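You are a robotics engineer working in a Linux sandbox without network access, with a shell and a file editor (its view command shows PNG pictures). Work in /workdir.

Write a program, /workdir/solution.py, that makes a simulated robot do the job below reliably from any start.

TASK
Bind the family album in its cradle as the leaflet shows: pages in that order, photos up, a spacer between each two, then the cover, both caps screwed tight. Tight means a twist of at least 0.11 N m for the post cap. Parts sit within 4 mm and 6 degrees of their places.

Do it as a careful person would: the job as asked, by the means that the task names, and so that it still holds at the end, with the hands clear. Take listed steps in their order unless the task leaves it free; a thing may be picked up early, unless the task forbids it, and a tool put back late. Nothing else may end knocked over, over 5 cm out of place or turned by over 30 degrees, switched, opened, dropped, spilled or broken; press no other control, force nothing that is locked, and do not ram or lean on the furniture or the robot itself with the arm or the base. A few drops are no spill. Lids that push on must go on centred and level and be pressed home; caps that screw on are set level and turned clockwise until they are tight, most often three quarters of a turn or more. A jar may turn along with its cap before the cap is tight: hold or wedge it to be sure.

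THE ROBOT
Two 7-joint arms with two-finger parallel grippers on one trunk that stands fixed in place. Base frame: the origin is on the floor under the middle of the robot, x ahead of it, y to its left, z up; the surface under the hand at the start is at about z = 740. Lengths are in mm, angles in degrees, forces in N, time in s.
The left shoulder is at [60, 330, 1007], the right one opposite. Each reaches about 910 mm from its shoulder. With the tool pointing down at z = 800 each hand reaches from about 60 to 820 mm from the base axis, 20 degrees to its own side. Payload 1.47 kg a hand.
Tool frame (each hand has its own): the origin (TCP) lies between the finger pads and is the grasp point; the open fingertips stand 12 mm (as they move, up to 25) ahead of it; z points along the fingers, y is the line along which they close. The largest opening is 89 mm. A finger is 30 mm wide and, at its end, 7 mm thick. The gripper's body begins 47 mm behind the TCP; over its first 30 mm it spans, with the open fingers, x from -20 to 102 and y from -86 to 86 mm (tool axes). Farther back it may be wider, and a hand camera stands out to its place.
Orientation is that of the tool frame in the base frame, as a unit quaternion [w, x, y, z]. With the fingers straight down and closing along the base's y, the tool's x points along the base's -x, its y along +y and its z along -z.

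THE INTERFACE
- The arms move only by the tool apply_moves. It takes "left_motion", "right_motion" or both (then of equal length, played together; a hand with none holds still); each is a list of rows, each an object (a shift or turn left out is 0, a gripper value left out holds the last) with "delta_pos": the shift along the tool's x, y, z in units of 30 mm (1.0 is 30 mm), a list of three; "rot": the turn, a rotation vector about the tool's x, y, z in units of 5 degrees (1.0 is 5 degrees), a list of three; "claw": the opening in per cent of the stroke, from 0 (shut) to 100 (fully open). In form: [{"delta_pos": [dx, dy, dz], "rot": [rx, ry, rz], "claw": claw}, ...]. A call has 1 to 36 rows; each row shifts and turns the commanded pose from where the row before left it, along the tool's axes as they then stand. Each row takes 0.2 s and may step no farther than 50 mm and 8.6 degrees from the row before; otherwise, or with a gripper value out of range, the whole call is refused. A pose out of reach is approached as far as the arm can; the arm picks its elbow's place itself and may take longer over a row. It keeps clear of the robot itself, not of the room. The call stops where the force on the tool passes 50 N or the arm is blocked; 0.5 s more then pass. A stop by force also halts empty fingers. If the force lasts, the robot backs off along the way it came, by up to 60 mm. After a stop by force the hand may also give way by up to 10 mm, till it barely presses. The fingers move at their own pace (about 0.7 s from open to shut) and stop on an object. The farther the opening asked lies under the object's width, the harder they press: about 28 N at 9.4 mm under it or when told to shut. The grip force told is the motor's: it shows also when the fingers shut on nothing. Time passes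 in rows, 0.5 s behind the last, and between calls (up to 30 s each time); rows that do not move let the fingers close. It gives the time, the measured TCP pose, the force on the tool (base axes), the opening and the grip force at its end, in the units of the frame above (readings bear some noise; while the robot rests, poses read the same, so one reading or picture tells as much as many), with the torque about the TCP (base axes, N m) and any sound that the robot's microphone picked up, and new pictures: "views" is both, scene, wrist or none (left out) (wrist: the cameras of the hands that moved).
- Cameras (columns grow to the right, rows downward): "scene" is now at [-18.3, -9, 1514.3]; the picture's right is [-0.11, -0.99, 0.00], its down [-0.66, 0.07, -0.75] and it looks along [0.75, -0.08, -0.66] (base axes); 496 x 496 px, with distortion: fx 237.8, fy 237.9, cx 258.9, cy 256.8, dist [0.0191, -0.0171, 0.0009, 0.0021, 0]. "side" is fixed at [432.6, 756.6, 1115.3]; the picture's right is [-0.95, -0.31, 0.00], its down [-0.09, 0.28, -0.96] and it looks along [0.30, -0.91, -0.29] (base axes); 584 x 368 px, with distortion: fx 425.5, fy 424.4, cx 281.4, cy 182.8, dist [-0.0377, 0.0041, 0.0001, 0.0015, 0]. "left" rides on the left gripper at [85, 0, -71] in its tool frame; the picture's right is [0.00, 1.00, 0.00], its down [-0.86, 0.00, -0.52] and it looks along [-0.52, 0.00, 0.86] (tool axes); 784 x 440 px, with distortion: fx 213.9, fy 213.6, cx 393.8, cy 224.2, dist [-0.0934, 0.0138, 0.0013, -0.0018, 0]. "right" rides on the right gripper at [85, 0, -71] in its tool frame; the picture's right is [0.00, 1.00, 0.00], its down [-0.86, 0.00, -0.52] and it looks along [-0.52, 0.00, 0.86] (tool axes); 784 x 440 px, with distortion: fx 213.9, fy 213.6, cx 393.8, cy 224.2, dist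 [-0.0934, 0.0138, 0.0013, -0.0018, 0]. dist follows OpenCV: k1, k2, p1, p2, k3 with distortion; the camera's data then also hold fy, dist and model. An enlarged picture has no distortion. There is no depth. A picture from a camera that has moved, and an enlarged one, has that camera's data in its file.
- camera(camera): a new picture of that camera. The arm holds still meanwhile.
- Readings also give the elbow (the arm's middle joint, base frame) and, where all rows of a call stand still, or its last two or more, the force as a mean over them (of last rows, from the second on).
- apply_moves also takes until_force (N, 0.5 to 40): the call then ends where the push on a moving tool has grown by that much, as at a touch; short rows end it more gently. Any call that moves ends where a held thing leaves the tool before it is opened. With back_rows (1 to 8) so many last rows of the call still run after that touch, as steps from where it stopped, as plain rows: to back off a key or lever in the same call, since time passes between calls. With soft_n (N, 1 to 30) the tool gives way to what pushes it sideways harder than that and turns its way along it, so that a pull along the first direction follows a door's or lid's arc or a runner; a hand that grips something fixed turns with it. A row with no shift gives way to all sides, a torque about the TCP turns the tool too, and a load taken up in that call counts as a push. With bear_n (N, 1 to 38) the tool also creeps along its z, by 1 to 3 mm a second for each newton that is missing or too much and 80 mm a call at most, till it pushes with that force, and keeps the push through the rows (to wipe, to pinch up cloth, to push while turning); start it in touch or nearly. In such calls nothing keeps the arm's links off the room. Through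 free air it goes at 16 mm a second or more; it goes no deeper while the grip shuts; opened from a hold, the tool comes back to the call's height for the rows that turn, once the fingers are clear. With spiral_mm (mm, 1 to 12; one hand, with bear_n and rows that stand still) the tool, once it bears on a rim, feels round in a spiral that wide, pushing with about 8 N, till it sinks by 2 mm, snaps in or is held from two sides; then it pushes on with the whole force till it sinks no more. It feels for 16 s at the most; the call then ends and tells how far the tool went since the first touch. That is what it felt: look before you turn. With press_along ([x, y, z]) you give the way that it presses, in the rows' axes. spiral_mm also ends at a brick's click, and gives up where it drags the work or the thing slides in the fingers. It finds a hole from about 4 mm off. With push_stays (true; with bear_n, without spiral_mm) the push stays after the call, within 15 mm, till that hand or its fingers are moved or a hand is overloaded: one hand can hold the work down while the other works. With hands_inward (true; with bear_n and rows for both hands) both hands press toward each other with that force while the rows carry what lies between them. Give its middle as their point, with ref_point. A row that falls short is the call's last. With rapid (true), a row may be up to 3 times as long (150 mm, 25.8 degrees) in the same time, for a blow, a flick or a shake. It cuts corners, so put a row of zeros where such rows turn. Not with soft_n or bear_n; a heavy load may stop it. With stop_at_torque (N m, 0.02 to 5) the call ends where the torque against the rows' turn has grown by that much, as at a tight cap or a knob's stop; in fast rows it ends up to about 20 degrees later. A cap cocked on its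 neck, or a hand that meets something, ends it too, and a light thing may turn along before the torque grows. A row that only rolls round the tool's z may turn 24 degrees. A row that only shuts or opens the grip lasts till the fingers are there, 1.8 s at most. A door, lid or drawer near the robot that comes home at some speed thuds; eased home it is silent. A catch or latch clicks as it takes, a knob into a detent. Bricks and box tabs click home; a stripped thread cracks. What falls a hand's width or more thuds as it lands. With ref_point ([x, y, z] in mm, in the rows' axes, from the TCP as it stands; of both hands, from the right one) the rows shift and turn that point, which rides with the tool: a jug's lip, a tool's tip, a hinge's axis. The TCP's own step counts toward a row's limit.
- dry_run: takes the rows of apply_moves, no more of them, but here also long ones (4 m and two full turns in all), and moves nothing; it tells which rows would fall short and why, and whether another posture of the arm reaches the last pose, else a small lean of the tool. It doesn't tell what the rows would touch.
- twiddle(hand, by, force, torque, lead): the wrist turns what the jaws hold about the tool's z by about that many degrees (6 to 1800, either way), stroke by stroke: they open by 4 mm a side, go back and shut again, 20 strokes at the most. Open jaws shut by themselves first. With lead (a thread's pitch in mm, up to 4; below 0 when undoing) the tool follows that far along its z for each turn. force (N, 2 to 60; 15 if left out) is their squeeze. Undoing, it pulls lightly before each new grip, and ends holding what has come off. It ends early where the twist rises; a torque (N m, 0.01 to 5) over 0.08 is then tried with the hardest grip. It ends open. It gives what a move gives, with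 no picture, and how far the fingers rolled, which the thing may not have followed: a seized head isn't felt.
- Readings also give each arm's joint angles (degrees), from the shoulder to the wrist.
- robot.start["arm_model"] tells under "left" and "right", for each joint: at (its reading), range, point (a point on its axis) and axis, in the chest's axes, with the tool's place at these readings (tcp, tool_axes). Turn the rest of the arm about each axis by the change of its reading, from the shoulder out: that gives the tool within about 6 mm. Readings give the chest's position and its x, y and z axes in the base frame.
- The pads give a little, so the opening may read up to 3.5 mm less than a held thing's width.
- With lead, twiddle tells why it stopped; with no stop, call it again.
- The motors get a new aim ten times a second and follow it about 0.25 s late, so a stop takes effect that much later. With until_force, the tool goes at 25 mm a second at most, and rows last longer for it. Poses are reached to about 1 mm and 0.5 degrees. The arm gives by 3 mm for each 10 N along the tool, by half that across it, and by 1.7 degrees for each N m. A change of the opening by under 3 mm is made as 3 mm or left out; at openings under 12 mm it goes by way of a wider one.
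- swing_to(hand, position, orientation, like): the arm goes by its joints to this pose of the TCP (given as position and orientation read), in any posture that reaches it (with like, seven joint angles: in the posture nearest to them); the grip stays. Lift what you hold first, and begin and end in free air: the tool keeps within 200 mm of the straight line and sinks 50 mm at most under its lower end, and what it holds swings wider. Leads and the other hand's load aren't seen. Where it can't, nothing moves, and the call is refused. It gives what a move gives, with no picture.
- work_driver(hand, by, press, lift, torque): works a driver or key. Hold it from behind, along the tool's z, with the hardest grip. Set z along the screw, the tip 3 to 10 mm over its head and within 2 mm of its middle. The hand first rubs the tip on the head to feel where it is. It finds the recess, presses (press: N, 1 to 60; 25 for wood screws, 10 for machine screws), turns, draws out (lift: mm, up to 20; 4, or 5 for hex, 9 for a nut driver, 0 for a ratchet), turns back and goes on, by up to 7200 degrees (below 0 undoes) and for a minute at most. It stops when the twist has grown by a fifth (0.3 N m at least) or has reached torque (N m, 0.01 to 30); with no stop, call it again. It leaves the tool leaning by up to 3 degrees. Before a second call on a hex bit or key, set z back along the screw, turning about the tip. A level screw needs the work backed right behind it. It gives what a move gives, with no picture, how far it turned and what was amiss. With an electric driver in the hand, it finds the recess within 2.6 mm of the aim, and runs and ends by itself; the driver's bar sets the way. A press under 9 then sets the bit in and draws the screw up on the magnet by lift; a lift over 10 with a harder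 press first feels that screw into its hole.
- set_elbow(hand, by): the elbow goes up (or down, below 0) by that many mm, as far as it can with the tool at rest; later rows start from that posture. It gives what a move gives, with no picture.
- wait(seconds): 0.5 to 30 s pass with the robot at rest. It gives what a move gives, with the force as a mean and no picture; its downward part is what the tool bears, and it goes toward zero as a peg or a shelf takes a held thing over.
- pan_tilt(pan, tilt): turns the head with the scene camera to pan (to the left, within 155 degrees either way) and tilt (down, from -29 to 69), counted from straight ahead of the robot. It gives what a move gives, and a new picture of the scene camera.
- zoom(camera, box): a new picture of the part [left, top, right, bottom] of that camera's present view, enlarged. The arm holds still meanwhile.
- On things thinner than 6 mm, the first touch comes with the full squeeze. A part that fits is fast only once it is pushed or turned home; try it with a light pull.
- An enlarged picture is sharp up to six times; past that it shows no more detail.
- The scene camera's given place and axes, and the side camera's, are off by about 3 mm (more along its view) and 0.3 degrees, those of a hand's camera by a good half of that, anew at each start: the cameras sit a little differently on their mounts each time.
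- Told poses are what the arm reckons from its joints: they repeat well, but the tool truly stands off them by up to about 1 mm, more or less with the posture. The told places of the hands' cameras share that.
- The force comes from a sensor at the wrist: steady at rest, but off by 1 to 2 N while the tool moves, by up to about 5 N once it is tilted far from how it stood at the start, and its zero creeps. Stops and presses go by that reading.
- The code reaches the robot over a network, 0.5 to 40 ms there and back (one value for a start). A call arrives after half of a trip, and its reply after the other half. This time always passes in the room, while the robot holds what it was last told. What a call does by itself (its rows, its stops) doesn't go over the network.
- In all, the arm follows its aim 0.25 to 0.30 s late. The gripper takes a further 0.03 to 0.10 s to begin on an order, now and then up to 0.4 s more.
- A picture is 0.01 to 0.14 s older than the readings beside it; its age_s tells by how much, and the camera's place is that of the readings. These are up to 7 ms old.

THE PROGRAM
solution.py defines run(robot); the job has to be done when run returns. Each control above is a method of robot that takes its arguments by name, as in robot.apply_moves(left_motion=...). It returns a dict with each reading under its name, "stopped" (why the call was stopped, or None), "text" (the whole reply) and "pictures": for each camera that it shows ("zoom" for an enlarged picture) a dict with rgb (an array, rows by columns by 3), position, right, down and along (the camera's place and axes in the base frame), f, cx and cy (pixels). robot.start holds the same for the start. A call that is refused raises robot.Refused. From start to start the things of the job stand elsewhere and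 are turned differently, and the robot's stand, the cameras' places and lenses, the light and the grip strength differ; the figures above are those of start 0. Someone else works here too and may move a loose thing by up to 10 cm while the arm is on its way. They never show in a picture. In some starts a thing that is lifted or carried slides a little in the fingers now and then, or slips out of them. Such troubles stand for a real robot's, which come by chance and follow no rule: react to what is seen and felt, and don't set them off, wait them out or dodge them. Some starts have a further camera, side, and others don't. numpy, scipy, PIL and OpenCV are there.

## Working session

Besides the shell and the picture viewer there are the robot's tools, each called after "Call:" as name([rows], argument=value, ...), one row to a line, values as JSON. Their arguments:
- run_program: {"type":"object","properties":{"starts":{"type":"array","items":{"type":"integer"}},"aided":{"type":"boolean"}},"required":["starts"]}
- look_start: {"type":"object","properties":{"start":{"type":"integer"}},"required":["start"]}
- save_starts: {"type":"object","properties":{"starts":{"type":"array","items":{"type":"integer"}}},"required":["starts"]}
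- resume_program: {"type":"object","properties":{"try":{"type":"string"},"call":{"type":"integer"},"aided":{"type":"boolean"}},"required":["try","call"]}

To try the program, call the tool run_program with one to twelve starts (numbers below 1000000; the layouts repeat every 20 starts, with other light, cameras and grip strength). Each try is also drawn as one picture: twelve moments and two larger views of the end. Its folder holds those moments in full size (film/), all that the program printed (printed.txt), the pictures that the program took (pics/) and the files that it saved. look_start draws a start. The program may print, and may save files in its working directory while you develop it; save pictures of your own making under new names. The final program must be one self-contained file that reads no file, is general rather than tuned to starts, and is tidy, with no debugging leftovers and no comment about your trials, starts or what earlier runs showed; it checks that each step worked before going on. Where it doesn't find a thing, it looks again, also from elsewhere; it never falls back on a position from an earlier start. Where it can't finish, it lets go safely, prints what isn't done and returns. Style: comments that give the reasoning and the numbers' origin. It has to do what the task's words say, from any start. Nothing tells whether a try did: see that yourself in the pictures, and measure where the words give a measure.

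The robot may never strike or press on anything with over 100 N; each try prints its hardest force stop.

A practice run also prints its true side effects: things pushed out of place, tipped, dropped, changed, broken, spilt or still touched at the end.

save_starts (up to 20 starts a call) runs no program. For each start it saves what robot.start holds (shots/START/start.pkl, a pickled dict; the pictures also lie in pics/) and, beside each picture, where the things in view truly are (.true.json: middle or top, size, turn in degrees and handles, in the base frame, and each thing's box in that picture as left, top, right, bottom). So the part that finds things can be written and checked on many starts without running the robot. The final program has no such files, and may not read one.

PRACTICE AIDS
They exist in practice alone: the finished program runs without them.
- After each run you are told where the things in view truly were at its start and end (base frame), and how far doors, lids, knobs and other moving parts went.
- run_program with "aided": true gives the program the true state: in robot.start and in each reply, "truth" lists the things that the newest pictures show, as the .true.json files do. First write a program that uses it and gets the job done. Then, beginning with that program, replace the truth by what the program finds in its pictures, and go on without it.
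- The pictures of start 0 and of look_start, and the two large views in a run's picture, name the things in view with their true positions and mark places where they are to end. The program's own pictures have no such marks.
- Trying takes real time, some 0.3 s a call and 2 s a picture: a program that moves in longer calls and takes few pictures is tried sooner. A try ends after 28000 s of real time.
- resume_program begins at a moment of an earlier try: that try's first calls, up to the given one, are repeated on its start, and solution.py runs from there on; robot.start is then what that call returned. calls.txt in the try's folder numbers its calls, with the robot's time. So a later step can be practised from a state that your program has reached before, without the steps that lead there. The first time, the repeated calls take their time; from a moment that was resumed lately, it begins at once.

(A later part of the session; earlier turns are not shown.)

Call:
run_program(starts=[521,522,523,525,529,530,531,532,534,535,536])

```text
start 521: the program ran to its end; ended at 801 s after 516 calls; force stops 0; side effects: album cover on the floor; picture: runs/101_start521/film.png
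truly, at the start (base frame, mm): album page middle [492.0, -317.0, 840.0], turned -5.0 degrees; spacer strip middle [559.0, 284.0, 756.0], turned -94.0 degrees; album page middle [576.0, -324.0, 840.0], turned -5.0 degrees; spacer strip middle [555.0, 229.0, 756.0], turned -94.0 degrees; album page middle [451.0, -313.0, 840.0], turned -5.0 degrees; spacer strip middle [551.0, 174.0, 756.0], turned -94.0 degrees; album page middle [536.0, -321.0, 840.0], turned -5.0 degrees; album cover middle [612.0, -327.0, 840.0], turned 174.0 degrees; post cap middle [468.0, 271.0, 750.0], turned 86.0 degrees; post cap middle [463.0, 201.0, 750.0], turned 86.0 degrees; album back middle [560.0, -30.0, 800.0], turned -90.0 degrees; binding cradle middle [560.0, -30.0, 765.0], turned -90.0 degrees; binding tray middle [533.0, 231.0, 747.0], turned -94.0 degrees; page rack middle [529.0, -320.0, 758.0], turned -95.0 degrees; album leaflet middle [857.0, 75.0, 873.0], turned -84.0 degrees
truly, at the end (base frame, mm): album page middle [560.0, -40.0, 791.0], turned -89.0 degrees; spacer strip middle [559.0, 39.0, 802.0], turned -89.0 degrees; album page middle [560.0, -40.0, 796.0], turned -89.0 degrees; spacer strip middle [560.0, 39.0, 797.0], turned -89.0 degrees; album page middle [560.0, -39.0, 801.0], turned -89.0 degrees; spacer strip middle [560.0, 40.0, 792.0], turned -89.0 degrees; album page middle [561.0, -39.0, 804.0], turned -89.0 degrees; album cover middle [222.0, -138.0, 38.0], turned -27.0 degrees; post cap middle [468.0, 271.0, 750.0], turned 86.0 degrees; post cap middle [463.0, 201.0, 750.0], turned 86.0 degrees; page rack middle [529.0, -320.0, 758.0], turned -95.0 degrees
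plan {4: 1.543544222696359}
the cover: the right hand did not get to [ 490.  -59. 1131.]: DROPPED 4 at 1.54
the cover: the right hand did not get to [813. -37. 839.]: 186 mm and 0 degrees short
the right hand did not get to [ 700.  -81. 1050.]: 63 mm and 0 degrees short
the cover: the right hand did not get to [795. -35. 855.]: 166 mm and 0 degrees short
the right hand did not get to [ 696.  -76. 1053.]: 65 mm and 0 degrees short
the cover: the right hand did not get to [796. -36. 856.]: 168 mm and 0 degrees short
the right hand did not get to [ 696.  -76. 1055.]: 68 mm and 0 degrees short
the cover: the right hand did not get to [819. -37. 825.]: 189 mm and 0 degrees short
the right hand did not get to [ 704.  -82. 1039.]: 65 mm and 0 degrees short
the cover: the right hand did not get to [800. -37. 848.]: 163 mm and 0 degrees short
the right hand did not get to [ 702.  -76. 1041.]: 64 mm and 0 degrees short
the cover: the right hand did not get to [794. -35. 855.]: 163 mm and 0 degrees short
the right hand did not get to [ 698.  -75. 1050.]: 63 mm and 0 degrees short
the cover: the right hand did not get to [802. -36. 842.]: 171 mm and 0 degrees short
the right hand did not get to [ 700.  -76. 1044.]: 70 mm and 0 degrees short

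start 522: the program ran to its end; ended at 258 s after 169 calls; force stops 0; side effects: album page pink on the floor; picture: runs/101_start522/film.png
truly, at the start (base frame, mm): album page middle [430.0, -271.0, 840.0], turned -9.0 degrees; spacer strip middle [522.0, 335.0, 756.0], turned -90.0 degrees; album page middle [513.0, -285.0, 840.0], turned -9.0 degrees; spacer strip middle [522.0, 280.0, 756.0], turned -90.0 degrees; album page middle [389.0, -264.0, 840.0], turned -9.0 degrees; spacer strip middle [522.0, 225.0, 756.0], turned -90.0 degrees; album page middle [473.0, -279.0, 840.0], turned -9.0 degrees; album cover middle [548.0, -291.0, 840.0], turned 170.0 degrees; post cap middle [432.0, 315.0, 750.0], turned 90.0 degrees; post cap middle [432.0, 245.0, 750.0], turned 90.0 degrees; album back middle [510.0, 20.0, 800.0], turned -90.0 degrees; binding cradle middle [510.0, 20.0, 765.0], turned -90.0 degrees; binding tray middle [500.0, 280.0, 747.0], turned -90.0 degrees; page rack middle [466.0, -277.0, 758.0], turned -99.0 degrees; album leaflet middle [790.0, 53.0, 873.0], turned -106.0 degrees
truly, at the end (base frame, mm): album page middle [252.0, -101.0, 31.0], turned -112.0 degrees; spacer strip middle [522.0, 335.0, 756.0], turned -90.0 degrees; album page middle [513.0, -285.0, 840.0], turned -9.0 degrees; spacer strip middle [522.0, 280.0, 756.0], turned -90.0 degrees; album page middle [389.0, -264.0, 840.0], turned -9.0 degrees; spacer strip middle [522.0, 225.0, 756.0], turned -90.0 degrees; album page middle [473.0, -279.0, 840.0], turned -9.0 degrees; album cover middle [548.0, -291.0, 840.0], turned -5.0 degrees; post cap middle [432.0, 315.0, 750.0], turned 90.0 degrees; post cap middle [432.0, 245.0, 750.0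], turned 90.0 degrees; page rack middle [466.0, -277.0, 758.0], turned -99.0 degrees; binding tray middle [500.0, 280.0, 747.0], turned -90.0 degrees
plan {0: 1.5682791803101659}
page 1: the right hand did not get to [ 490.  -59. 1131.]: DROPPED 0 at 1.57
page 1: it has fallen and cannot be seen

start 523: the program ran to its end; ended at 173 s after 110 calls; force stops 0; side effects: none; picture: runs/101_start523/film.png
truly, at the start (base frame, mm): album page middle [493.0, -164.0, 840.0], turned -10.0 degrees; spacer strip middle [572.0, 435.0, 756.0], turned -90.0 degrees; album page middle [576.0, -178.0, 840.0], turned -10.0 degrees; spacer strip middle [572.0, 380.0, 756.0], turned -90.0 degrees; album page middle [452.0, -156.0, 840.0], turned -10.0 degrees; spacer strip middle [572.0, 325.0, 756.0], turned -90.0 degrees; album page middle [536.0, -171.0, 840.0], turned -10.0 degrees; album cover middle [611.0, -184.0, 840.0], turned 169.0 degrees; post cap middle [482.0, 415.0, 750.0], turned 90.0 degrees; post cap middle [482.0, 345.0, 750.0], turned 90.0 degrees; album back middle [560.0, 120.0, 800.0], turned -90.0 degrees; binding cradle middle [560.0, 120.0, 765.0], turned -90.0 degrees; page rack middle [529.0, -170.0, 758.0], turned -100.0 degrees; binding tray middle [550.0, 380.0, 747.0], turned -90.0 degrees
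truly, at the end (base frame, mm): album page middle [560.0, 113.0, 791.0], turned -89.0 degrees; spacer strip middle [572.0, 435.0, 756.0], turned -90.0 degrees; album page middle [576.0, -178.0, 840.0], turned -10.0 degrees; spacer strip middle [572.0, 380.0, 756.0], turned -90.0 degrees; album page middle [452.0, -156.0, 840.0], turned -10.0 degrees; spacer strip middle [572.0, 325.0, 756.0], turned -90.0 degrees; album page middle [536.0, -171.0, 840.0], turned -10.0 degrees; album cover middle [611.0, -184.0, 840.0], turned -7.0 degrees; post cap middle [482.0, 415.0, 750.0], turned 90.0 degrees; post cap middle [482.0, 345.0, 750.0], turned 90.0 degrees; binding tray middle [550.0, 380.0, 747.0], turned -90.0 degrees
plan {0: 0.9831353740953386}
page 1: the right hand did not get to [ 495. -190. 1147.]: DROPPED 0 at 0.98
LAID

start 525: the program ran to its end; ended at 1317 s after 784 calls; force stops 5, the hardest at 56 N; side effects: binding tray tipped; page rack on the floor; binding tray on the floor; album page yellow on the floor; album cap on the floor; album cap on the floor; picture: runs/101_start525/film.png
truly, at the start (base frame, mm): album page middle [546.0, -373.0, 840.0], turned 1.0 degrees; spacer strip middle [602.0, 232.0, 756.0], turned -93.0 degrees; album page middle [630.0, -371.0, 840.0], turned 1.0 degrees; spacer strip middle [599.0, 177.0, 756.0], turned -93.0 degrees; album page middle [504.0, -374.0, 840.0], turned 1.0 degrees; spacer strip middle [597.0, 123.0, 756.0], turned -93.0 degrees; album page middle [589.0, -372.0, 840.0], turned 1.0 degrees; album cover middle [665.0, -370.0, 840.0], turned -179.0 degrees; post cap middle [498.0, 205.0, 750.0], turned 91.0 degrees; post cap middle [505.0, 135.0, 750.0],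 turned -169.0 degrees; page rack middle [582.0, -372.0, 758.0], turned -89.0 degrees; album back middle [610.0, -80.0, 800.0], turned -90.0 degrees; binding cradle middle [610.0, -80.0, 765.0], turned -90.0 degrees
truly, at the end (base frame, mm): album page middle [602.0, -61.0, 790.0], turned -99.0 degrees; spacer strip middle [613.0, 17.0, 801.0], turned -98.0 degrees; album page middle [602.0, -61.0, 795.0], turned -98.0 degrees; spacer strip middle [613.0, 16.0, 796.0], turned -98.0 degrees; album page middle [603.0, -61.0, 800.0], turned -98.0 degrees; spacer strip middle [615.0, 16.0, 791.0], turned -99.0 degrees; album page middle [266.0, -88.0, 33.0], turned -140.0 degrees; album cover middle [695.0, -137.0, 71.0], turned 14.0 degrees; post cap middle [274.0, 118.0, 5.0], turned -74.0 degrees; post cap middle [138.0, 207.0, 10.0], turned -51.0 degrees
plan {3: 1.320213906854665}
page 4: the right hand did not get to [ 495.  -59. 1131.]: DROPPED 3 at 1.32
page 4: the right hand did not get to [618. -35. 817.]: 10 mm and 0 degrees short
page 4: the right hand did not get to [617. -37. 819.]: 7 mm and 1 degrees short
page 4: the right hand did not get to [ 618. -123.  806.]: stopped in row 2 (right hand): the force on the too
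page 4: the right hand did not get to [ 578. -381.  796.]: stopped in row 7 (right hand): the force on the too
page 4: the right hand did not get to [ 619. -124.  806.]: stopped in row 3 (right hand): the force on the too
page 4: the right hand did not get to [ 603. -106.  806.]: stopped in row 7 (right hand): the force on the too
page 4: the right hand did not get to [ 603. -105.  806.]: stopped in row 7 (right hand): the force on the too

start 529: the program ran to its end; ended at 572 s after 345 calls; force stops 0; side effects: none; picture: runs/101_start529/film.png
truly, at the start (base frame, mm): album page middle [445.0, -256.0, 840.0], turned -4.0 degrees; spacer strip middle [560.0, 331.0, 756.0], turned -101.0 degrees; album page middle [529.0, -263.0, 840.0], turned -4.0 degrees; spacer strip middle [549.0, 277.0, 756.0], turned -101.0 degrees; album page middle [403.0, -253.0, 840.0], turned -4.0 degrees; spacer strip middle [539.0, 223.0, 756.0], turned -101.0 degrees; album page middle [489.0, -260.0, 840.0], turned -4.0 degrees; album cover middle [565.0, -266.0, 840.0], turned 175.0 degrees; post cap middle [467.0, 328.0, 750.0], turned 79.0 degrees; post cap middle [455.0, 259.0, 750.0], turned 79.0 degrees; album back middle [510.0, 20.0, 800.0], turned -90.0 degrees; binding cradle middle [510.0, 20.0, 765.0], turned -90.0 degrees; page rack middle [481.0, -259.0, 758.0], turned -94.0 degrees; binding tray middle [528.0, 281.0, 747.0], turned -101.0 degrees
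truly, at the end (base frame, mm): album page middle [510.0, 14.0, 791.0], turned -89.0 degrees; spacer strip middle [560.0, 331.0, 756.0], turned -101.0 degrees; album page middle [510.0, 12.0, 796.0], turned -89.0 degrees; spacer strip middle [549.0, 277.0, 756.0], turned -101.0 degrees; album page middle [403.0, -253.0, 840.0], turned -4.0 degrees; spacer strip middle [510.0, 91.0, 792.0], turned -89.0 degrees; album page middle [489.0, -260.0, 840.0], turned -4.0 degrees; album cover middle [565.0, -266.0, 840.0], turned 0.0 degrees; post cap middle [467.0, 328.0, 750.0], turned 79.0 degrees; post cap middle [455.0, 259.0, 750.0], turned 79.0 degrees; page rack middle [481.0, -259.0, 758.0], turned -94.0 degrees
plan {1: 1.494107409509655}
page 2: the right hand did not get to [ 489.  -59. 1131.]: DROPPED 1 at 1.49
LAID

start 530: the program ran to its end; ended at 731 s after 459 calls; force stops 0; side effects: none; picture: runs/101_start530/film.png
truly, at the start (base frame, mm): album page middle [488.0, -243.0, 840.0], turned 17.0 degrees; spacer strip middle [544.0, 378.0, 756.0], turned -94.0 degrees; album page middle [568.0, -219.0, 840.0], turned 17.0 degrees; spacer strip middle [540.0, 323.0, 756.0], turned -94.0 degrees; album page middle [447.0, -255.0, 840.0], turned 17.0 degrees; spacer strip middle [537.0, 268.0, 756.0], turned -94.0 degrees; album page middle [529.0, -231.0, 840.0], turned 17.0 degrees; album cover middle [602.0, -209.0, 840.0], turned -164.0 degrees; post cap middle [453.0, 364.0, 750.0], turned 86.0 degrees; post cap middle [448.0, 294.0, 750.0], turned 86.0 degrees; album back middle [560.0, 70.0, 800.0], turned -90.0 degrees; binding cradle middle [560.0, 70.0, 765.0], turned -90.0 degrees; page rack middle [522.0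, -233.0, 758.0], turned -73.0 degrees; binding tray middle [518.0, 325.0, 747.0], turned -94.0 degrees; album leaflet middle [855.0, 184.0, 873.0], turned -90.0 degrees
truly, at the end (base frame, mm): album page middle [560.0, 65.0, 790.0], turned -90.0 degrees; spacer strip middle [560.0, 142.0, 796.0], turned -90.0 degrees; album page middle [561.0, 64.0, 795.0], turned -90.0 degrees; spacer strip middle [560.0, 143.0, 801.0], turned -90.0 degrees; album page middle [561.0, 64.0, 800.0], turned -89.0 degrees; spacer strip middle [561.0, 143.0, 791.0], turned -90.0 degrees; album page middle [563.0, 65.0, 803.0], turned -88.0 degrees; album cover middle [560.0, 64.0, 806.0], turned -90.0 degrees; post cap middle [453.0, 364.0, 750.0], turned 86.0 degrees; post cap middle [448.0, 294.0, 750.0], turned 86.0 degrees; binding tray middle [518.0, 325.0, 747.0], turned -94.0 degrees
plan {4: 1.5287177143698967}
the cover: the right hand did not get to [ 490.  -59. 1131.]: DROPPED 4 at 1.53
LAID

start 531: the program ran to its end; ended at 949 s after 596 calls; force stops 7, the hardest at 67 N; side effects: none; picture: runs/101_start531/film.png
truly, at the start (base frame, mm): album page middle [483.0, -146.0, 840.0], turned -1.0 degrees; spacer strip middle [557.0, 434.0, 756.0], turned -93.0 degrees; album page middle [567.0, -147.0, 840.0], turned -1.0 degrees; spacer strip middle [554.0, 379.0, 756.0], turned -93.0 degrees; album page middle [441.0, -145.0, 840.0], turned -1.0 degrees; spacer strip middle [551.0, 325.0, 756.0], turned -93.0 degrees; album page middle [526.0, -146.0, 840.0], turned -1.0 degrees; album cover middle [602.0, -148.0, 840.0], turned 178.0 degrees; post cap middle [451.0, 433.0, 750.0], turned -115.0 degrees; post cap middle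 [462.0, 349.0, 750.0], turned 87.0 degrees; album back middle [560.0, 120.0, 800.0], turned -90.0 degrees; binding cradle middle [560.0, 120.0, 765.0], turned -90.0 degrees; binding tray middle [532.0, 381.0, 747.0], turned -93.0 degrees; page rack middle [519.0, -146.0, 758.0], turned -91.0 degrees
truly, at the end (base frame, mm): album page middle [572.0, 36.0, 779.0], turned -124.0 degrees; spacer strip middle [615.0, 96.0, 805.0], turned -124.0 degrees; album page middle [572.0, 35.0, 784.0], turned -124.0 degrees; spacer strip middle [615.0, 94.0, 810.0], turned -124.0 degrees; album page middle [575.0, 32.0, 788.0], turned -123.0 degrees; spacer strip middle [615.0, 98.0, 801.0], turned -124.0 degrees; album page middle [517.0, 224.0, 790.0], turned -64.0 degrees; album cover middle [603.0, -153.0, 840.0], turned -1.0 degrees; post cap middle [451.0, 433.0, 750.0], turned -115.0 degrees; post cap middle [462.0, 349.0, 750.0], turned 87.0 degrees; binding tray middle [532.0, 381.0, 747.0], turned -93.0 degrees
plan {3: 1.7912988068671178}
spacer 3: it does not stay over the posts
page 4: the right hand did not get to [ 490.  -59. 1131.]: DROPPED 3 at 1.79
page 4: the left hand did not get to [525. 100. 826.]: stopped in row 2 (left hand): the force on the tool pas
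page 4: the left hand did not get to [526. 100. 826.]: stopped in row 2 (left hand): the force on the tool pas
page 4: the left hand did not get to [526. 100. 826.]: stopped in row 2 (left hand): the force on the tool pas
page 4: the left hand did not get to [527. 100. 827.]: stopped in row 2 (left hand): the force on the tool pas
page 4: the left hand did not get to [526. 100. 826.]: stopped in row 2 (left hand): the force on the tool pas
page 4: the left hand did not get to [526. 100. 826.]: stopped in row 2 (left hand): the force on the tool pas
page 4: the left hand did not get to [526.  99. 826.]: stopped in row 2 (left hand): the force on the tool pas

start 532: the program ran to its end; ended at 362 s after 229 calls; force stops 0; side effects: none; picture: runs/101_start532/film.png
truly, at the start (base frame, mm): album page middle [510.0, -208.0, 840.0], turned -20.0 degrees; spacer strip middle [571.0, 371.0, 756.0], turned -106.0 degrees; album page middle [589.0, -237.0, 840.0], turned -20.0 degrees; spacer strip middle [556.0, 318.0, 756.0], turned -106.0 degrees; album page middle [471.0, -193.0, 840.0], turned -20.0 degrees; spacer strip middle [541.0, 265.0, 756.0], turned -106.0 degrees; album page middle [551.0, -223.0, 840.0], turned -20.0 degrees; album cover middle [622.0, -249.0, 840.0], turned 159.0 degrees; post cap middle [461.0, 358.0, 750.0], turned 148.0 degrees; post cap middle [460.0, 308.0, 750.0], turned 74.0 degrees; album back middle [560.0, 70.0, 800.0], turned -90.0 degrees; page rack middle [544.0, -220.0, 758.0], turned -110.0 degrees; binding cradle middle [560.0, 70.0, 765.0], turned -90.0 degrees
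truly, at the end (base frame, mm): album page middle [560.0, 62.0, 791.0], turned -89.0 degrees; spacer strip middle [571.0, 371.0, 756.0], turned -106.0 degrees; album page middle [560.0, 62.0, 796.0], turned -89.0 degrees; spacer strip middle [556.0, 318.0, 756.0], turned -106.0 degrees; album page middle [471.0, -193.0, 840.0], turned -20.0 degrees; spacer strip middle [560.0, 140.0, 792.0], turned -89.0 degrees; album page middle [551.0, -223.0, 840.0], turned -20.0 degrees; album cover middle [622.0, -249.0, 840.0], turned -16.0 degrees; post cap middle [461.0, 358.0, 750.0], turned 148.0 degrees; post cap middle [460.0, 308.0, 750.0], turned 74.0 degrees; binding tray middle [535.0, 324.0, 747.0], turned -106.0 degrees
plan {1: 1.6981236258036012}
page 2: the right hand did not get to [ 490.  -59. 1131.]: DROPPED 1 at 1.70
LAID

start 534: the program ran to its end; ended at 686 s after 430 calls; force stops 0; side effects: none; picture: runs/101_start534/film.png
truly, at the start (base frame, mm): album page middle [548.0, -226.0, 840.0], turned 0.0 degrees; spacer strip middle [625.0, 385.0, 756.0], turned -97.0 degrees; album page middle [632.0, -226.0, 840.0], turned 0.0 degrees; spacer strip middle [618.0, 330.0, 756.0], turned -97.0 degrees; album page middle [506.0, -226.0, 840.0], turned 0.0 degrees; spacer strip middle [612.0, 275.0, 756.0], turned -97.0 degrees; album page middle [591.0, -226.0, 840.0], turned 0.0 degrees; album cover middle [667.0, -226.0, 840.0], turned 179.0 degrees; post cap middle [533.0, 375.0, 750.0], turned 83.0 degrees; post cap middle [525.0, 306.0, 750.0], turned 83.0 degrees; album back middle [610.0, 70.0, 800.0], turned -90.0 degrees; binding cradle middle [610.0, 70.0, 765.0], turned -90.0 degrees; binding tray middle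 [597.0, 333.0, 747.0], turned -97.0 degrees; page rack middle [584.0, -226.0, 758.0], turned -90.0 degrees
truly, at the end (base frame, mm): album page middle [625.0, -18.0, 779.0], turned -129.0 degrees; spacer strip middle [625.0, 385.0, 756.0], turned -97.0 degrees; album page middle [411.0, 25.0, 742.0], turned 175.0 degrees; spacer strip middle [673.0, 40.0, 798.0], turned -129.0 degrees; album page middle [505.0, -227.0, 840.0], turned 0.0 degrees; spacer strip middle [612.0, 275.0, 756.0], turned -97.0 degrees; album page middle [591.0, -226.0, 840.0], turned 0.0 degrees; album cover middle [668.0, -228.0, 840.0], turned 0.0 degrees; post cap middle [533.0, 375.0, 750.0], turned 83.0 degrees; post cap middle [525.0, 306.0, 750.0], turned 83.0 degrees
plan {1: 0.8558264005690615}
page 2: the right hand did not get to [ 639. -251. 1142.]: DROPPED 1 at 0.86
the right hand did not get to [ 640. -287. 1203.]: 17 mm and 0 degrees short
page 2: the album cannot be seen

start 535: the program ran to its end; ended at 510 s after 308 calls; force stops 0; side effects: none; picture: runs/101_start535/film.png
truly, at the start (base frame, mm): album page middle [485.0, -277.0, 840.0], turned 0.0 degrees; spacer strip middle [629.0, 318.0, 756.0], turned -98.0 degrees; album page middle [569.0, -277.0, 840.0], turned 0.0 degrees; spacer strip middle [622.0, 264.0, 756.0], turned -98.0 degrees; album page middle [443.0, -277.0, 840.0], turned 0.0 degrees; spacer strip middle [614.0, 209.0, 756.0], turned -98.0 degrees; album page middle [528.0, -277.0, 840.0], turned 0.0 degrees; album cover middle [604.0, -277.0, 840.0], turned 179.0 degrees; post cap middle [537.0, 311.0, 750.0], turned 82.0 degrees; post cap middle [528.0, 241.0, 750.0], turned 82.0 degrees; page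 rack middle [521.0, -277.0, 758.0], turned -90.0 degrees; album back middle [560.0, 20.0, 800.0], turned -90.0 degrees; binding cradle middle [560.0, 20.0, 765.0], turned -90.0 degrees; checked napkin middle [709.0, -583.0, 760.0], its own corners [[637.0, -534.0, 741.0], [678.0, -643.0, 741.0], [677.0, -619.0, 778.0], [765.0, -462.0, 743.0]], 22% lying open; binding tray middle [600.0, 267.0, 747.0], turned -98.0 degrees
truly, at the end (base frame, mm): album page middle [560.0, 13.0, 790.0], turned -89.0 degrees; spacer strip middle [629.0, 318.0, 756.0], turned -98.0 degrees; album page middle [560.0, 13.0, 795.0], turned -89.0 degrees; spacer strip middle [622.0, 264.0, 756.0], turned -98.0 degrees; album page middle [443.0, -277.0, 840.0], turned 0.0 degrees; spacer strip middle [560.0, 91.0, 791.0], turned -89.0 degrees; album page middle [528.0, -277.0, 840.0], turned 0.0 degrees; album cover middle [604.0, -277.0, 840.0], turned 4.0 degrees; post cap middle [537.0, 311.0, 750.0], turned 82.0 degrees; post cap middle [528.0, 241.0, 750.0], turned 82.0 degrees; page rack middle [521.0, -277.0, 758.0], turned -90.0 degrees
plan {1: 1.6467418349860887}
page 2: the right hand did not get to [ 490.  -59. 1131.]: DROPPED 1 at 1.65
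page 2: it is not where it was seen
page 2: it is not in the right hand
LAID

start 536: the program ran to its end; ended at 215 s after 135 calls; force stops 0; side effects: none; picture: runs/101_start536/film.png
truly, at the start (base frame, mm): album page middle [475.0, -338.0, 840.0], turned 22.0 degrees; spacer strip middle [577.0, 278.0, 756.0], turned -103.0 degrees; album page middle [553.0, -306.0, 840.0], turned 22.0 degrees; spacer strip middle [565.0, 225.0, 756.0], turned -103.0 degrees; album page middle [436.0, -354.0, 840.0], turned 22.0 degrees; spacer strip middle [552.0, 171.0, 756.0], turned -103.0 degrees; album page middle [515.0, -321.0, 840.0], turned 22.0 degrees; album cover middle [586.0, -292.0, 840.0], turned -158.0 degrees; post cap middle [485.0, 279.0, 750.0], turned 77.0 degrees; post cap middle [459.0, 227.0, 750.0], turned 143.0 degrees; page rack middle [508.0, -324.0, 758.0], turned -68.0 degrees; album back middle [560.0, -30.0, 800.0], turned -90.0 degrees; binding cradle middle [560.0, -30.0, 765.0], turned -90.0 degrees; binding tray middle [543.0, 230.0, 747.0], turned -103.0 degrees
truly, at the end (base frame, mm): album page middle [560.0, -36.0, 791.0], turned -89.0 degrees; spacer strip middle [577.0, 278.0, 756.0], turned -103.0 degrees; album page middle [553.0, -306.0, 840.0], turned 22.0 degrees; spacer strip middle [565.0, 225.0, 756.0], turned -103.0 degrees; album page middle [436.0, -354.0, 840.0], turned 22.0 degrees; spacer strip middle [552.0, 171.0, 756.0], turned -103.0 degrees; album page middle [512.0, -314.0, 840.0], turned 22.0 degrees; album cover middle [586.0, -292.0, 840.0], turned 43.0 degrees; post cap middle [485.0, 279.0, 750.0], turned 77.0 degrees; post cap middle [459.0, 227.0, 750.0],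 turned 143.0 degrees; page rack middle [508.0, -324.0, 758.0], turned -68.0 degrees
plan {0: 0.7732866519457477}
page 1: the right hand did not get to [ 490. -358. 1147.]: DROPPED 0 at 0.77
page 1: the right hand did not get to [ 568. -459.  852.]: 43 mm and 0 degrees short
the right hand did not get to [ 587. -513.  916.]: 68 mm and 0 degrees short
LAID
```

```bash
cd /workdir; ls; wc -l src/*.py; cat src/f2_stray.py
```

```text
aik.py
an1.py
an2.py
bak
col.pk
col.py
cs.sh
e1.py
e2.py
e3.py
e4.py
e5.py
e6.py
e7.py
e8.py
ed.py
expo.py
final.sh
fk.py
gt.pk
h1.py
h2.py
h3.py
ht.pk
ht.py
ht2.py
hunt.py
hv.py
hz.py
kin.py
lg.sh
lint.py
mk.sh
mktab.py
mont.py
off.py
pics
qs.py
rect.py
runs
s2.sh
s3.sh
shots
sl.sh
solution.py
src
start0
stats.py
summ.py
t1.py
t10.py
t11.py
t12.py
t13.py
t14.py
t15.py
t16.py
t17.py
t18.py
t19.py
t2.py
t20.py
t21.py
t22.py
t23.py
t24.py
t25.py
t26.py
t27.py
t28.py
t29.py
t3.py
t4.py
t5.py
t6.py
t7.py
t8.py
t9.py
tile.py
v
xbase.py
   107 src/a_geom.py
   280 src/b_robot.py
   129 src/c_see.py
     1 src/case.py
   247 src/d_things.py
    30 src/dev.py
    25 src/drop.py
   109 src/e_holds.py
   514 src/e_job.py
   514 src/e_job_old.py
   194 src/f2_stray.py
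   479 src/f_job.py
   378 src/g_small.py
    11 src/res.py
     1 src/tab.py
    37 src/x0.py
    81 src/x1.py
    16 src/x10.py
    24 src/x11.py
    23 src/x12.py
    36 src/x13.py
     4 src/x14.py
     8 src/x15.py
    17 src/x16.py
     7 src/x17.py
    13 src/x18.py
    43 src/x2.py
    13 src/x3.py
    14 src/x4.py
    34 src/x5.py
    12 src/x6.py
     9 src/x7.py
    12 src/x8.py
    21 src/x9.py
  3443 total

    # ------------------------------------------------------------ a sheet that has fallen

    def nearer_hand(self, point):
        return min(self.right, self.left, key=lambda hand: np.linalg.norm(point - hand.shoulder))

    def views_round(self, spot, margin):
        """Pictures of a spot from the head, and from a hand on as many sides as it reaches."""
        hand = self.nearer_hand(spot)
        self.park(self.right)
        self.park(self.left)
        self.cell.turn_head(spot)
        space = [[*spot[:2], z] for z in (TABLE, RACK_TOP + 20)]
        views = [self.cell.look("scene", space, margin)]
        for bearing in hand.side * (np.arange(-80, 150, 40) + 9 * (self.again % 4)):
            # So the spot shows above the picture's middle, clear of the fingers.
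            R = downward(bearing, 49)
            lookout = Pose([*spot[:2], TABLE + 410] - 200 * level(bearing) - R @ LENS, R)
            if hand.stretch(lookout) < FULL_STRETCH - 10 and lookout.backed(WRIST[0]).p[0] > 100:
                with suppress(Trouble):
                    hand.swing(lookout)
                    hand.grip(STROKE)
                    views.append(self.cell.look(hand.name, space, margin))
        self.park(hand)
        return views

    def see_stray(self, sheet):
        """Its pose.  A far find is looked at again from round about it."""
        tint = hued(sheet.colour)
        for _ in range(2):
            spot = sheet.lost_at
            views = self.views_round(spot, 380)
            score, pose = hunt(views, tint, np.array([*spot[:2], TABLE + 80]), [300, 300, 80])
            DBG(len(views), score, pose, 'tilt', np.degrees(np.arccos(abs(pose.R[2, 2]))))
            # What seems to lie out beyond the table's edge, 240 mm from the posts, is on the floor.
            if score < 0.16 or pose.p[0] < self.spine.p[0] - 290:
                raise Trouble("it has fallen and cannot be seen")
            sheet.lost_at = pose.p
            if np.linalg.norm((pose.p - spot)[:2]) < 90:
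                break
        pose = right_way_round(views, tint, pose)
        DBG(pose, pose.R[:, 0], pose.R[:, 2])
        return pose

    def reach_for_stray(self, sheet):
        """One that still stands on its bound end is taken there.  Any other is slid to a clear
        bay at the table's edge, and turned till its free end juts out."""
        pose = Pose(np.zeros(3))
        for round_ in range(10):
            before, pose = pose, self.see_stray(sheet)
            stuck = pose.gap(before)[0] < 15
            if pose.R[2, 0] > 0.64:   # steeper than 40 degrees
                return self.stand_up(sheet, pose)
            x, y, _ = pose.p
            self.table_edge = edge = self.table_edge or self.feel_edge(y)
            beside = y - self.rack[1]
            # Right of the rack the hand has to come aslant, past the arm's own foot.
            bay = self.spine.p[1] - 120 if beside > 0 else self.rack[1] - 280
            slant = 0 if beside > 0 else np.clip((bay + 590) / 4, 0, 35)
            askew = -heading(turn(Z, -slant) @ -pose.R[:, 0])
            near, far = max(edge + 12, 315 - slant), edge + 60 - 0.6 * slant
            if x > self.rack[0] - 60 and -150 < beside < 100 and not stuck:
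                # On or behind the rack: out to the side, where no sheet stands in the way.
                self.drag(sheet, pose, x, self.rack[1] + (150 if beside > -40 else -190))
            elif beside > 0 and x > edge + 90:
                # Out from between rack, cradle and tray; aslant by turns, in case it is wedged.
                self.drag(sheet, pose, edge + 24, y + (0, 70, -50)[round_ % 3])
            elif abs(y - bay) > 40 or abs(askew) > 15 and not edge + 12 < x < edge + 36:
                self.drag(sheet, pose, edge + 22, bay)   # from here its corners pass the cradle
            elif abs(askew) > 15:
                self.spin(pose, askew)
            elif not near < x < far:
                self.drag(sheet, pose, (near + far) / 2, y)
            else:
                self.view_album()   # the fall may have knocked its top sheet off the posts
                self.park(self.right)
                return self.scoop(pose)
        raise Trouble("it cannot be brought to the table's edge")

    def stand_up(self, sheet, pose):
        """It may lean on a neighbour.  The gap between them is wider lower down, so the fingers
        take it from the side, set it upright, and glide round it to the free end."""
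        hand = self.right
        lean = np.degrees(np.arcsin(pose.R[2, 2]))
        tipped = [pose.turned(pose.R[:, 1], angle, pose @ HOLED_END)
                  for angle in np.linspace(0, -lean, 5)]
        # All of these stay on the margin.  One that leans little has room at its top.
        entries = [right_grip(-15, -53, 70), right_grip(15, -53, 50), right_grip(79, -25, 0)]
        entries = [entry for entry in entries[::1 if abs(lean) > 7 else -1]
                   if max(hand.stretch(step @ entry) for step in tipped) < FULL_STRETCH - 5]
        if not entries:
            raise Trouble("it stands out of reach")
        entry, plan = entries[max(self.again - 1, 0) % len(entries)], plan_draw(hand, tipped[-1])
        DBG(lean, len(entries), entry)
        before = (pose @ entry).backed(60)
        hand.swing(hand.within_reach(before.at_height(TABLE + 310)))
        hand.move(before, width=12)
        if hand.move(pose @ entry, until_force=4):
            raise Trouble("the fingers met something beside it")
        hand.grip(0)
        self.check_hold(hand, sheet.thickness)
        hand.move(*[step.shifted(Z) @ entry for step in tipped], speed=40, spin=20)
        hand.grip(10)
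        if entry.p[1] < -50:
            hand.move(tipped[-1] @ right_grip(68, -50, 45), speed=80)
        hand.move(plan[1], speed=80)
        return plan

    def feel_edge(self, stray_y):
        """Where the table ends toward the robot, felt well beside the fallen sheet."""
        hand = self.right
        y = -60 if stray_y < -290 else -520   # between these stands the arm's own foot
        above = pinch(np.array([self.spine.p[0] - 280, y, TABLE + 40]), 90, 0)
        hand.swing(above.at_height(TABLE + 310))
        for _ in range(4):
            hand.move(above, width=0)
            if not hand.move(above.shifted(-48 * Z), until_force=3):
                break
            hand.move(above)
            above = above.shifted(-40 * X)
        if not hand.move(hand.aim.shifted(120 * X), until_force=3):
            raise Trouble("the table's edge cannot be felt")
        edge = hand.pose.p[0] + 7   # a finger's thickness
        DBG(edge, self.spine.p[0] - edge)
        hand.move(hand.aim.shifted(-15 * X), above)
        return edge

    def slide(self, point, shift, turn_by=0, about=None):
        """Press the shut fingertips on a sheet and move them; they hold better than the table."""
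        hand = self.nearer_hand(point + shift / 2)
        # The camera has to stay on the side away from the rack.
        tool = pinch(point, np.copysign(90, point[1] - self.rack[1]) - turn_by / 2, 0)
        hand.swing(hand.within_reach(tool.at_height(TABLE + 310)))
        hand.move(tool.shifted(30 * Z), width=0)
        if not hand.move(tool.shifted(-15 * Z), until_force=2.5):
            raise Trouble("it is not where it was seen")
        start = hand.aim
        path = [start.turned(Z, share * turn_by, about).shifted(share * shift)
                for share in np.linspace(0, 1, 7)]
        # The harder the press, the faster the fingers follow a sheet that comes off its prop.
        hand.move(start, start, *path, speed=max(30, np.linalg.norm(shift) / 5), spin=30,
                  bear_n=9 if point[2] > TABLE + 12 else 4)
        DBG(hand.pose, hand.read("ft_force"))
        hand.rise(hand.aim.p[2] + 50)

    def drag(self, sheet, pose, x, y):
        """Near its middle a propped sheet cannot tip; but the fingers have to be over the table,
        and the gripper, 60 mm thick to either side, off the sheets in the rack."""
        others = [rods(other.pose, 60, (90, -65, 90, 65))[0] for other in self.sheets[1:]]

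        def merit(point):
            return (min(point[0] - self.table_edge - 22, 0) + min(clearance(point, others) - 25, 0)
                    - np.linalg.norm(point - pose.p) / 3)

        point = max(pose @ [[a, b, 0] for a in spread(72, 8) for b in spread(48, 8)], key=merit)
        if clearance(point, others) < 0:
            raise Trouble("it lies among the other sheets, out of the fingers' reach")
        sheet.lost_at = np.array([x, y, pose.p[2]])
        self.slide(point, sheet.lost_at - pose.p)

    def spin(self, pose, turn_by):
        """A sheet does not follow a twist of the fingers, but it follows a corner led round
        its middle, by four fifths.  That corner must move onto the table, or the middle
        drifts off it."""
        way = np.sign(turn_by)
        corners = [(way * heading(corner - pose.p), corner) for corner in pose @ corners_within(9)]
        start, corner = min((pair for pair in corners if pair[0] > -95), key=lambda pair: pair[0])
        self.slide(corner, np.zeros(3), way * min(1.2 * abs(turn_by), 35 - start, 90), pose.p)

    def scoop(self, pose):
        """The lower finger lifts the end that juts out, till the sheet lies between the fingers.
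        The hand is pitched down so far that it clears the plate on which the arms stand: by 50
        degrees for a sheet's middle at x = 335, and by 1 degree less for each 3.5 mm more."""
        hand, grip, opening = self.right, top_grip(0), 42
        pitch = max(50 - (pose.p[0] - 335) / 3.5, 35) + self.again
        flat = Pose([*pose.p[:2], TABLE + PAGE],
                    axes(level(heading(pose.R[:, 0])), np.sign(pose.R[2, 2]) * Z))
        hinge, axis = flat @ HOLED_END, np.cross(flat.R[:, 0], Z)
        raised = flat.turned(axis, pitch, hinge)
        hold = raised @ grip
        on_lower_finger = raised @ FREE_END - opening / 2 * np.cross(axis, raised.R[:, 0])
        # Half the opening makes up the last 7 degrees.
        path = [hold.shifted(flat.turned(axis, angle, hinge) @ FREE_END - on_lower_finger)
                for angle in np.linspace(-1, pitch - 7, 8)]
        before = path[0].shifted(25 * flat.R[:, 0])
        hand.swing(before.shifted([100, 0, 280]), then=before)
        hand.move(before.shifted(60 * Z), before, width=opening)
        if hand.move(path[0], until_force=4):
            raise Trouble("the fingers met something beside it")
        hand.move(*path, speed=50)
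        # Then it is to hang plumb, turned so that the last joint keeps off its ends.
        over, roll = hold.p + 80 * X, np.clip(hand.read("joint angles")[6], -90, 90)
        plumb = lifted(Pose(over, downward(hand.azimuth(over) - roll)), grip, CARRY_HEIGHT)
        return grip, hold, hold.shifted(70 * Z), hand.within_reach(plumb)
```

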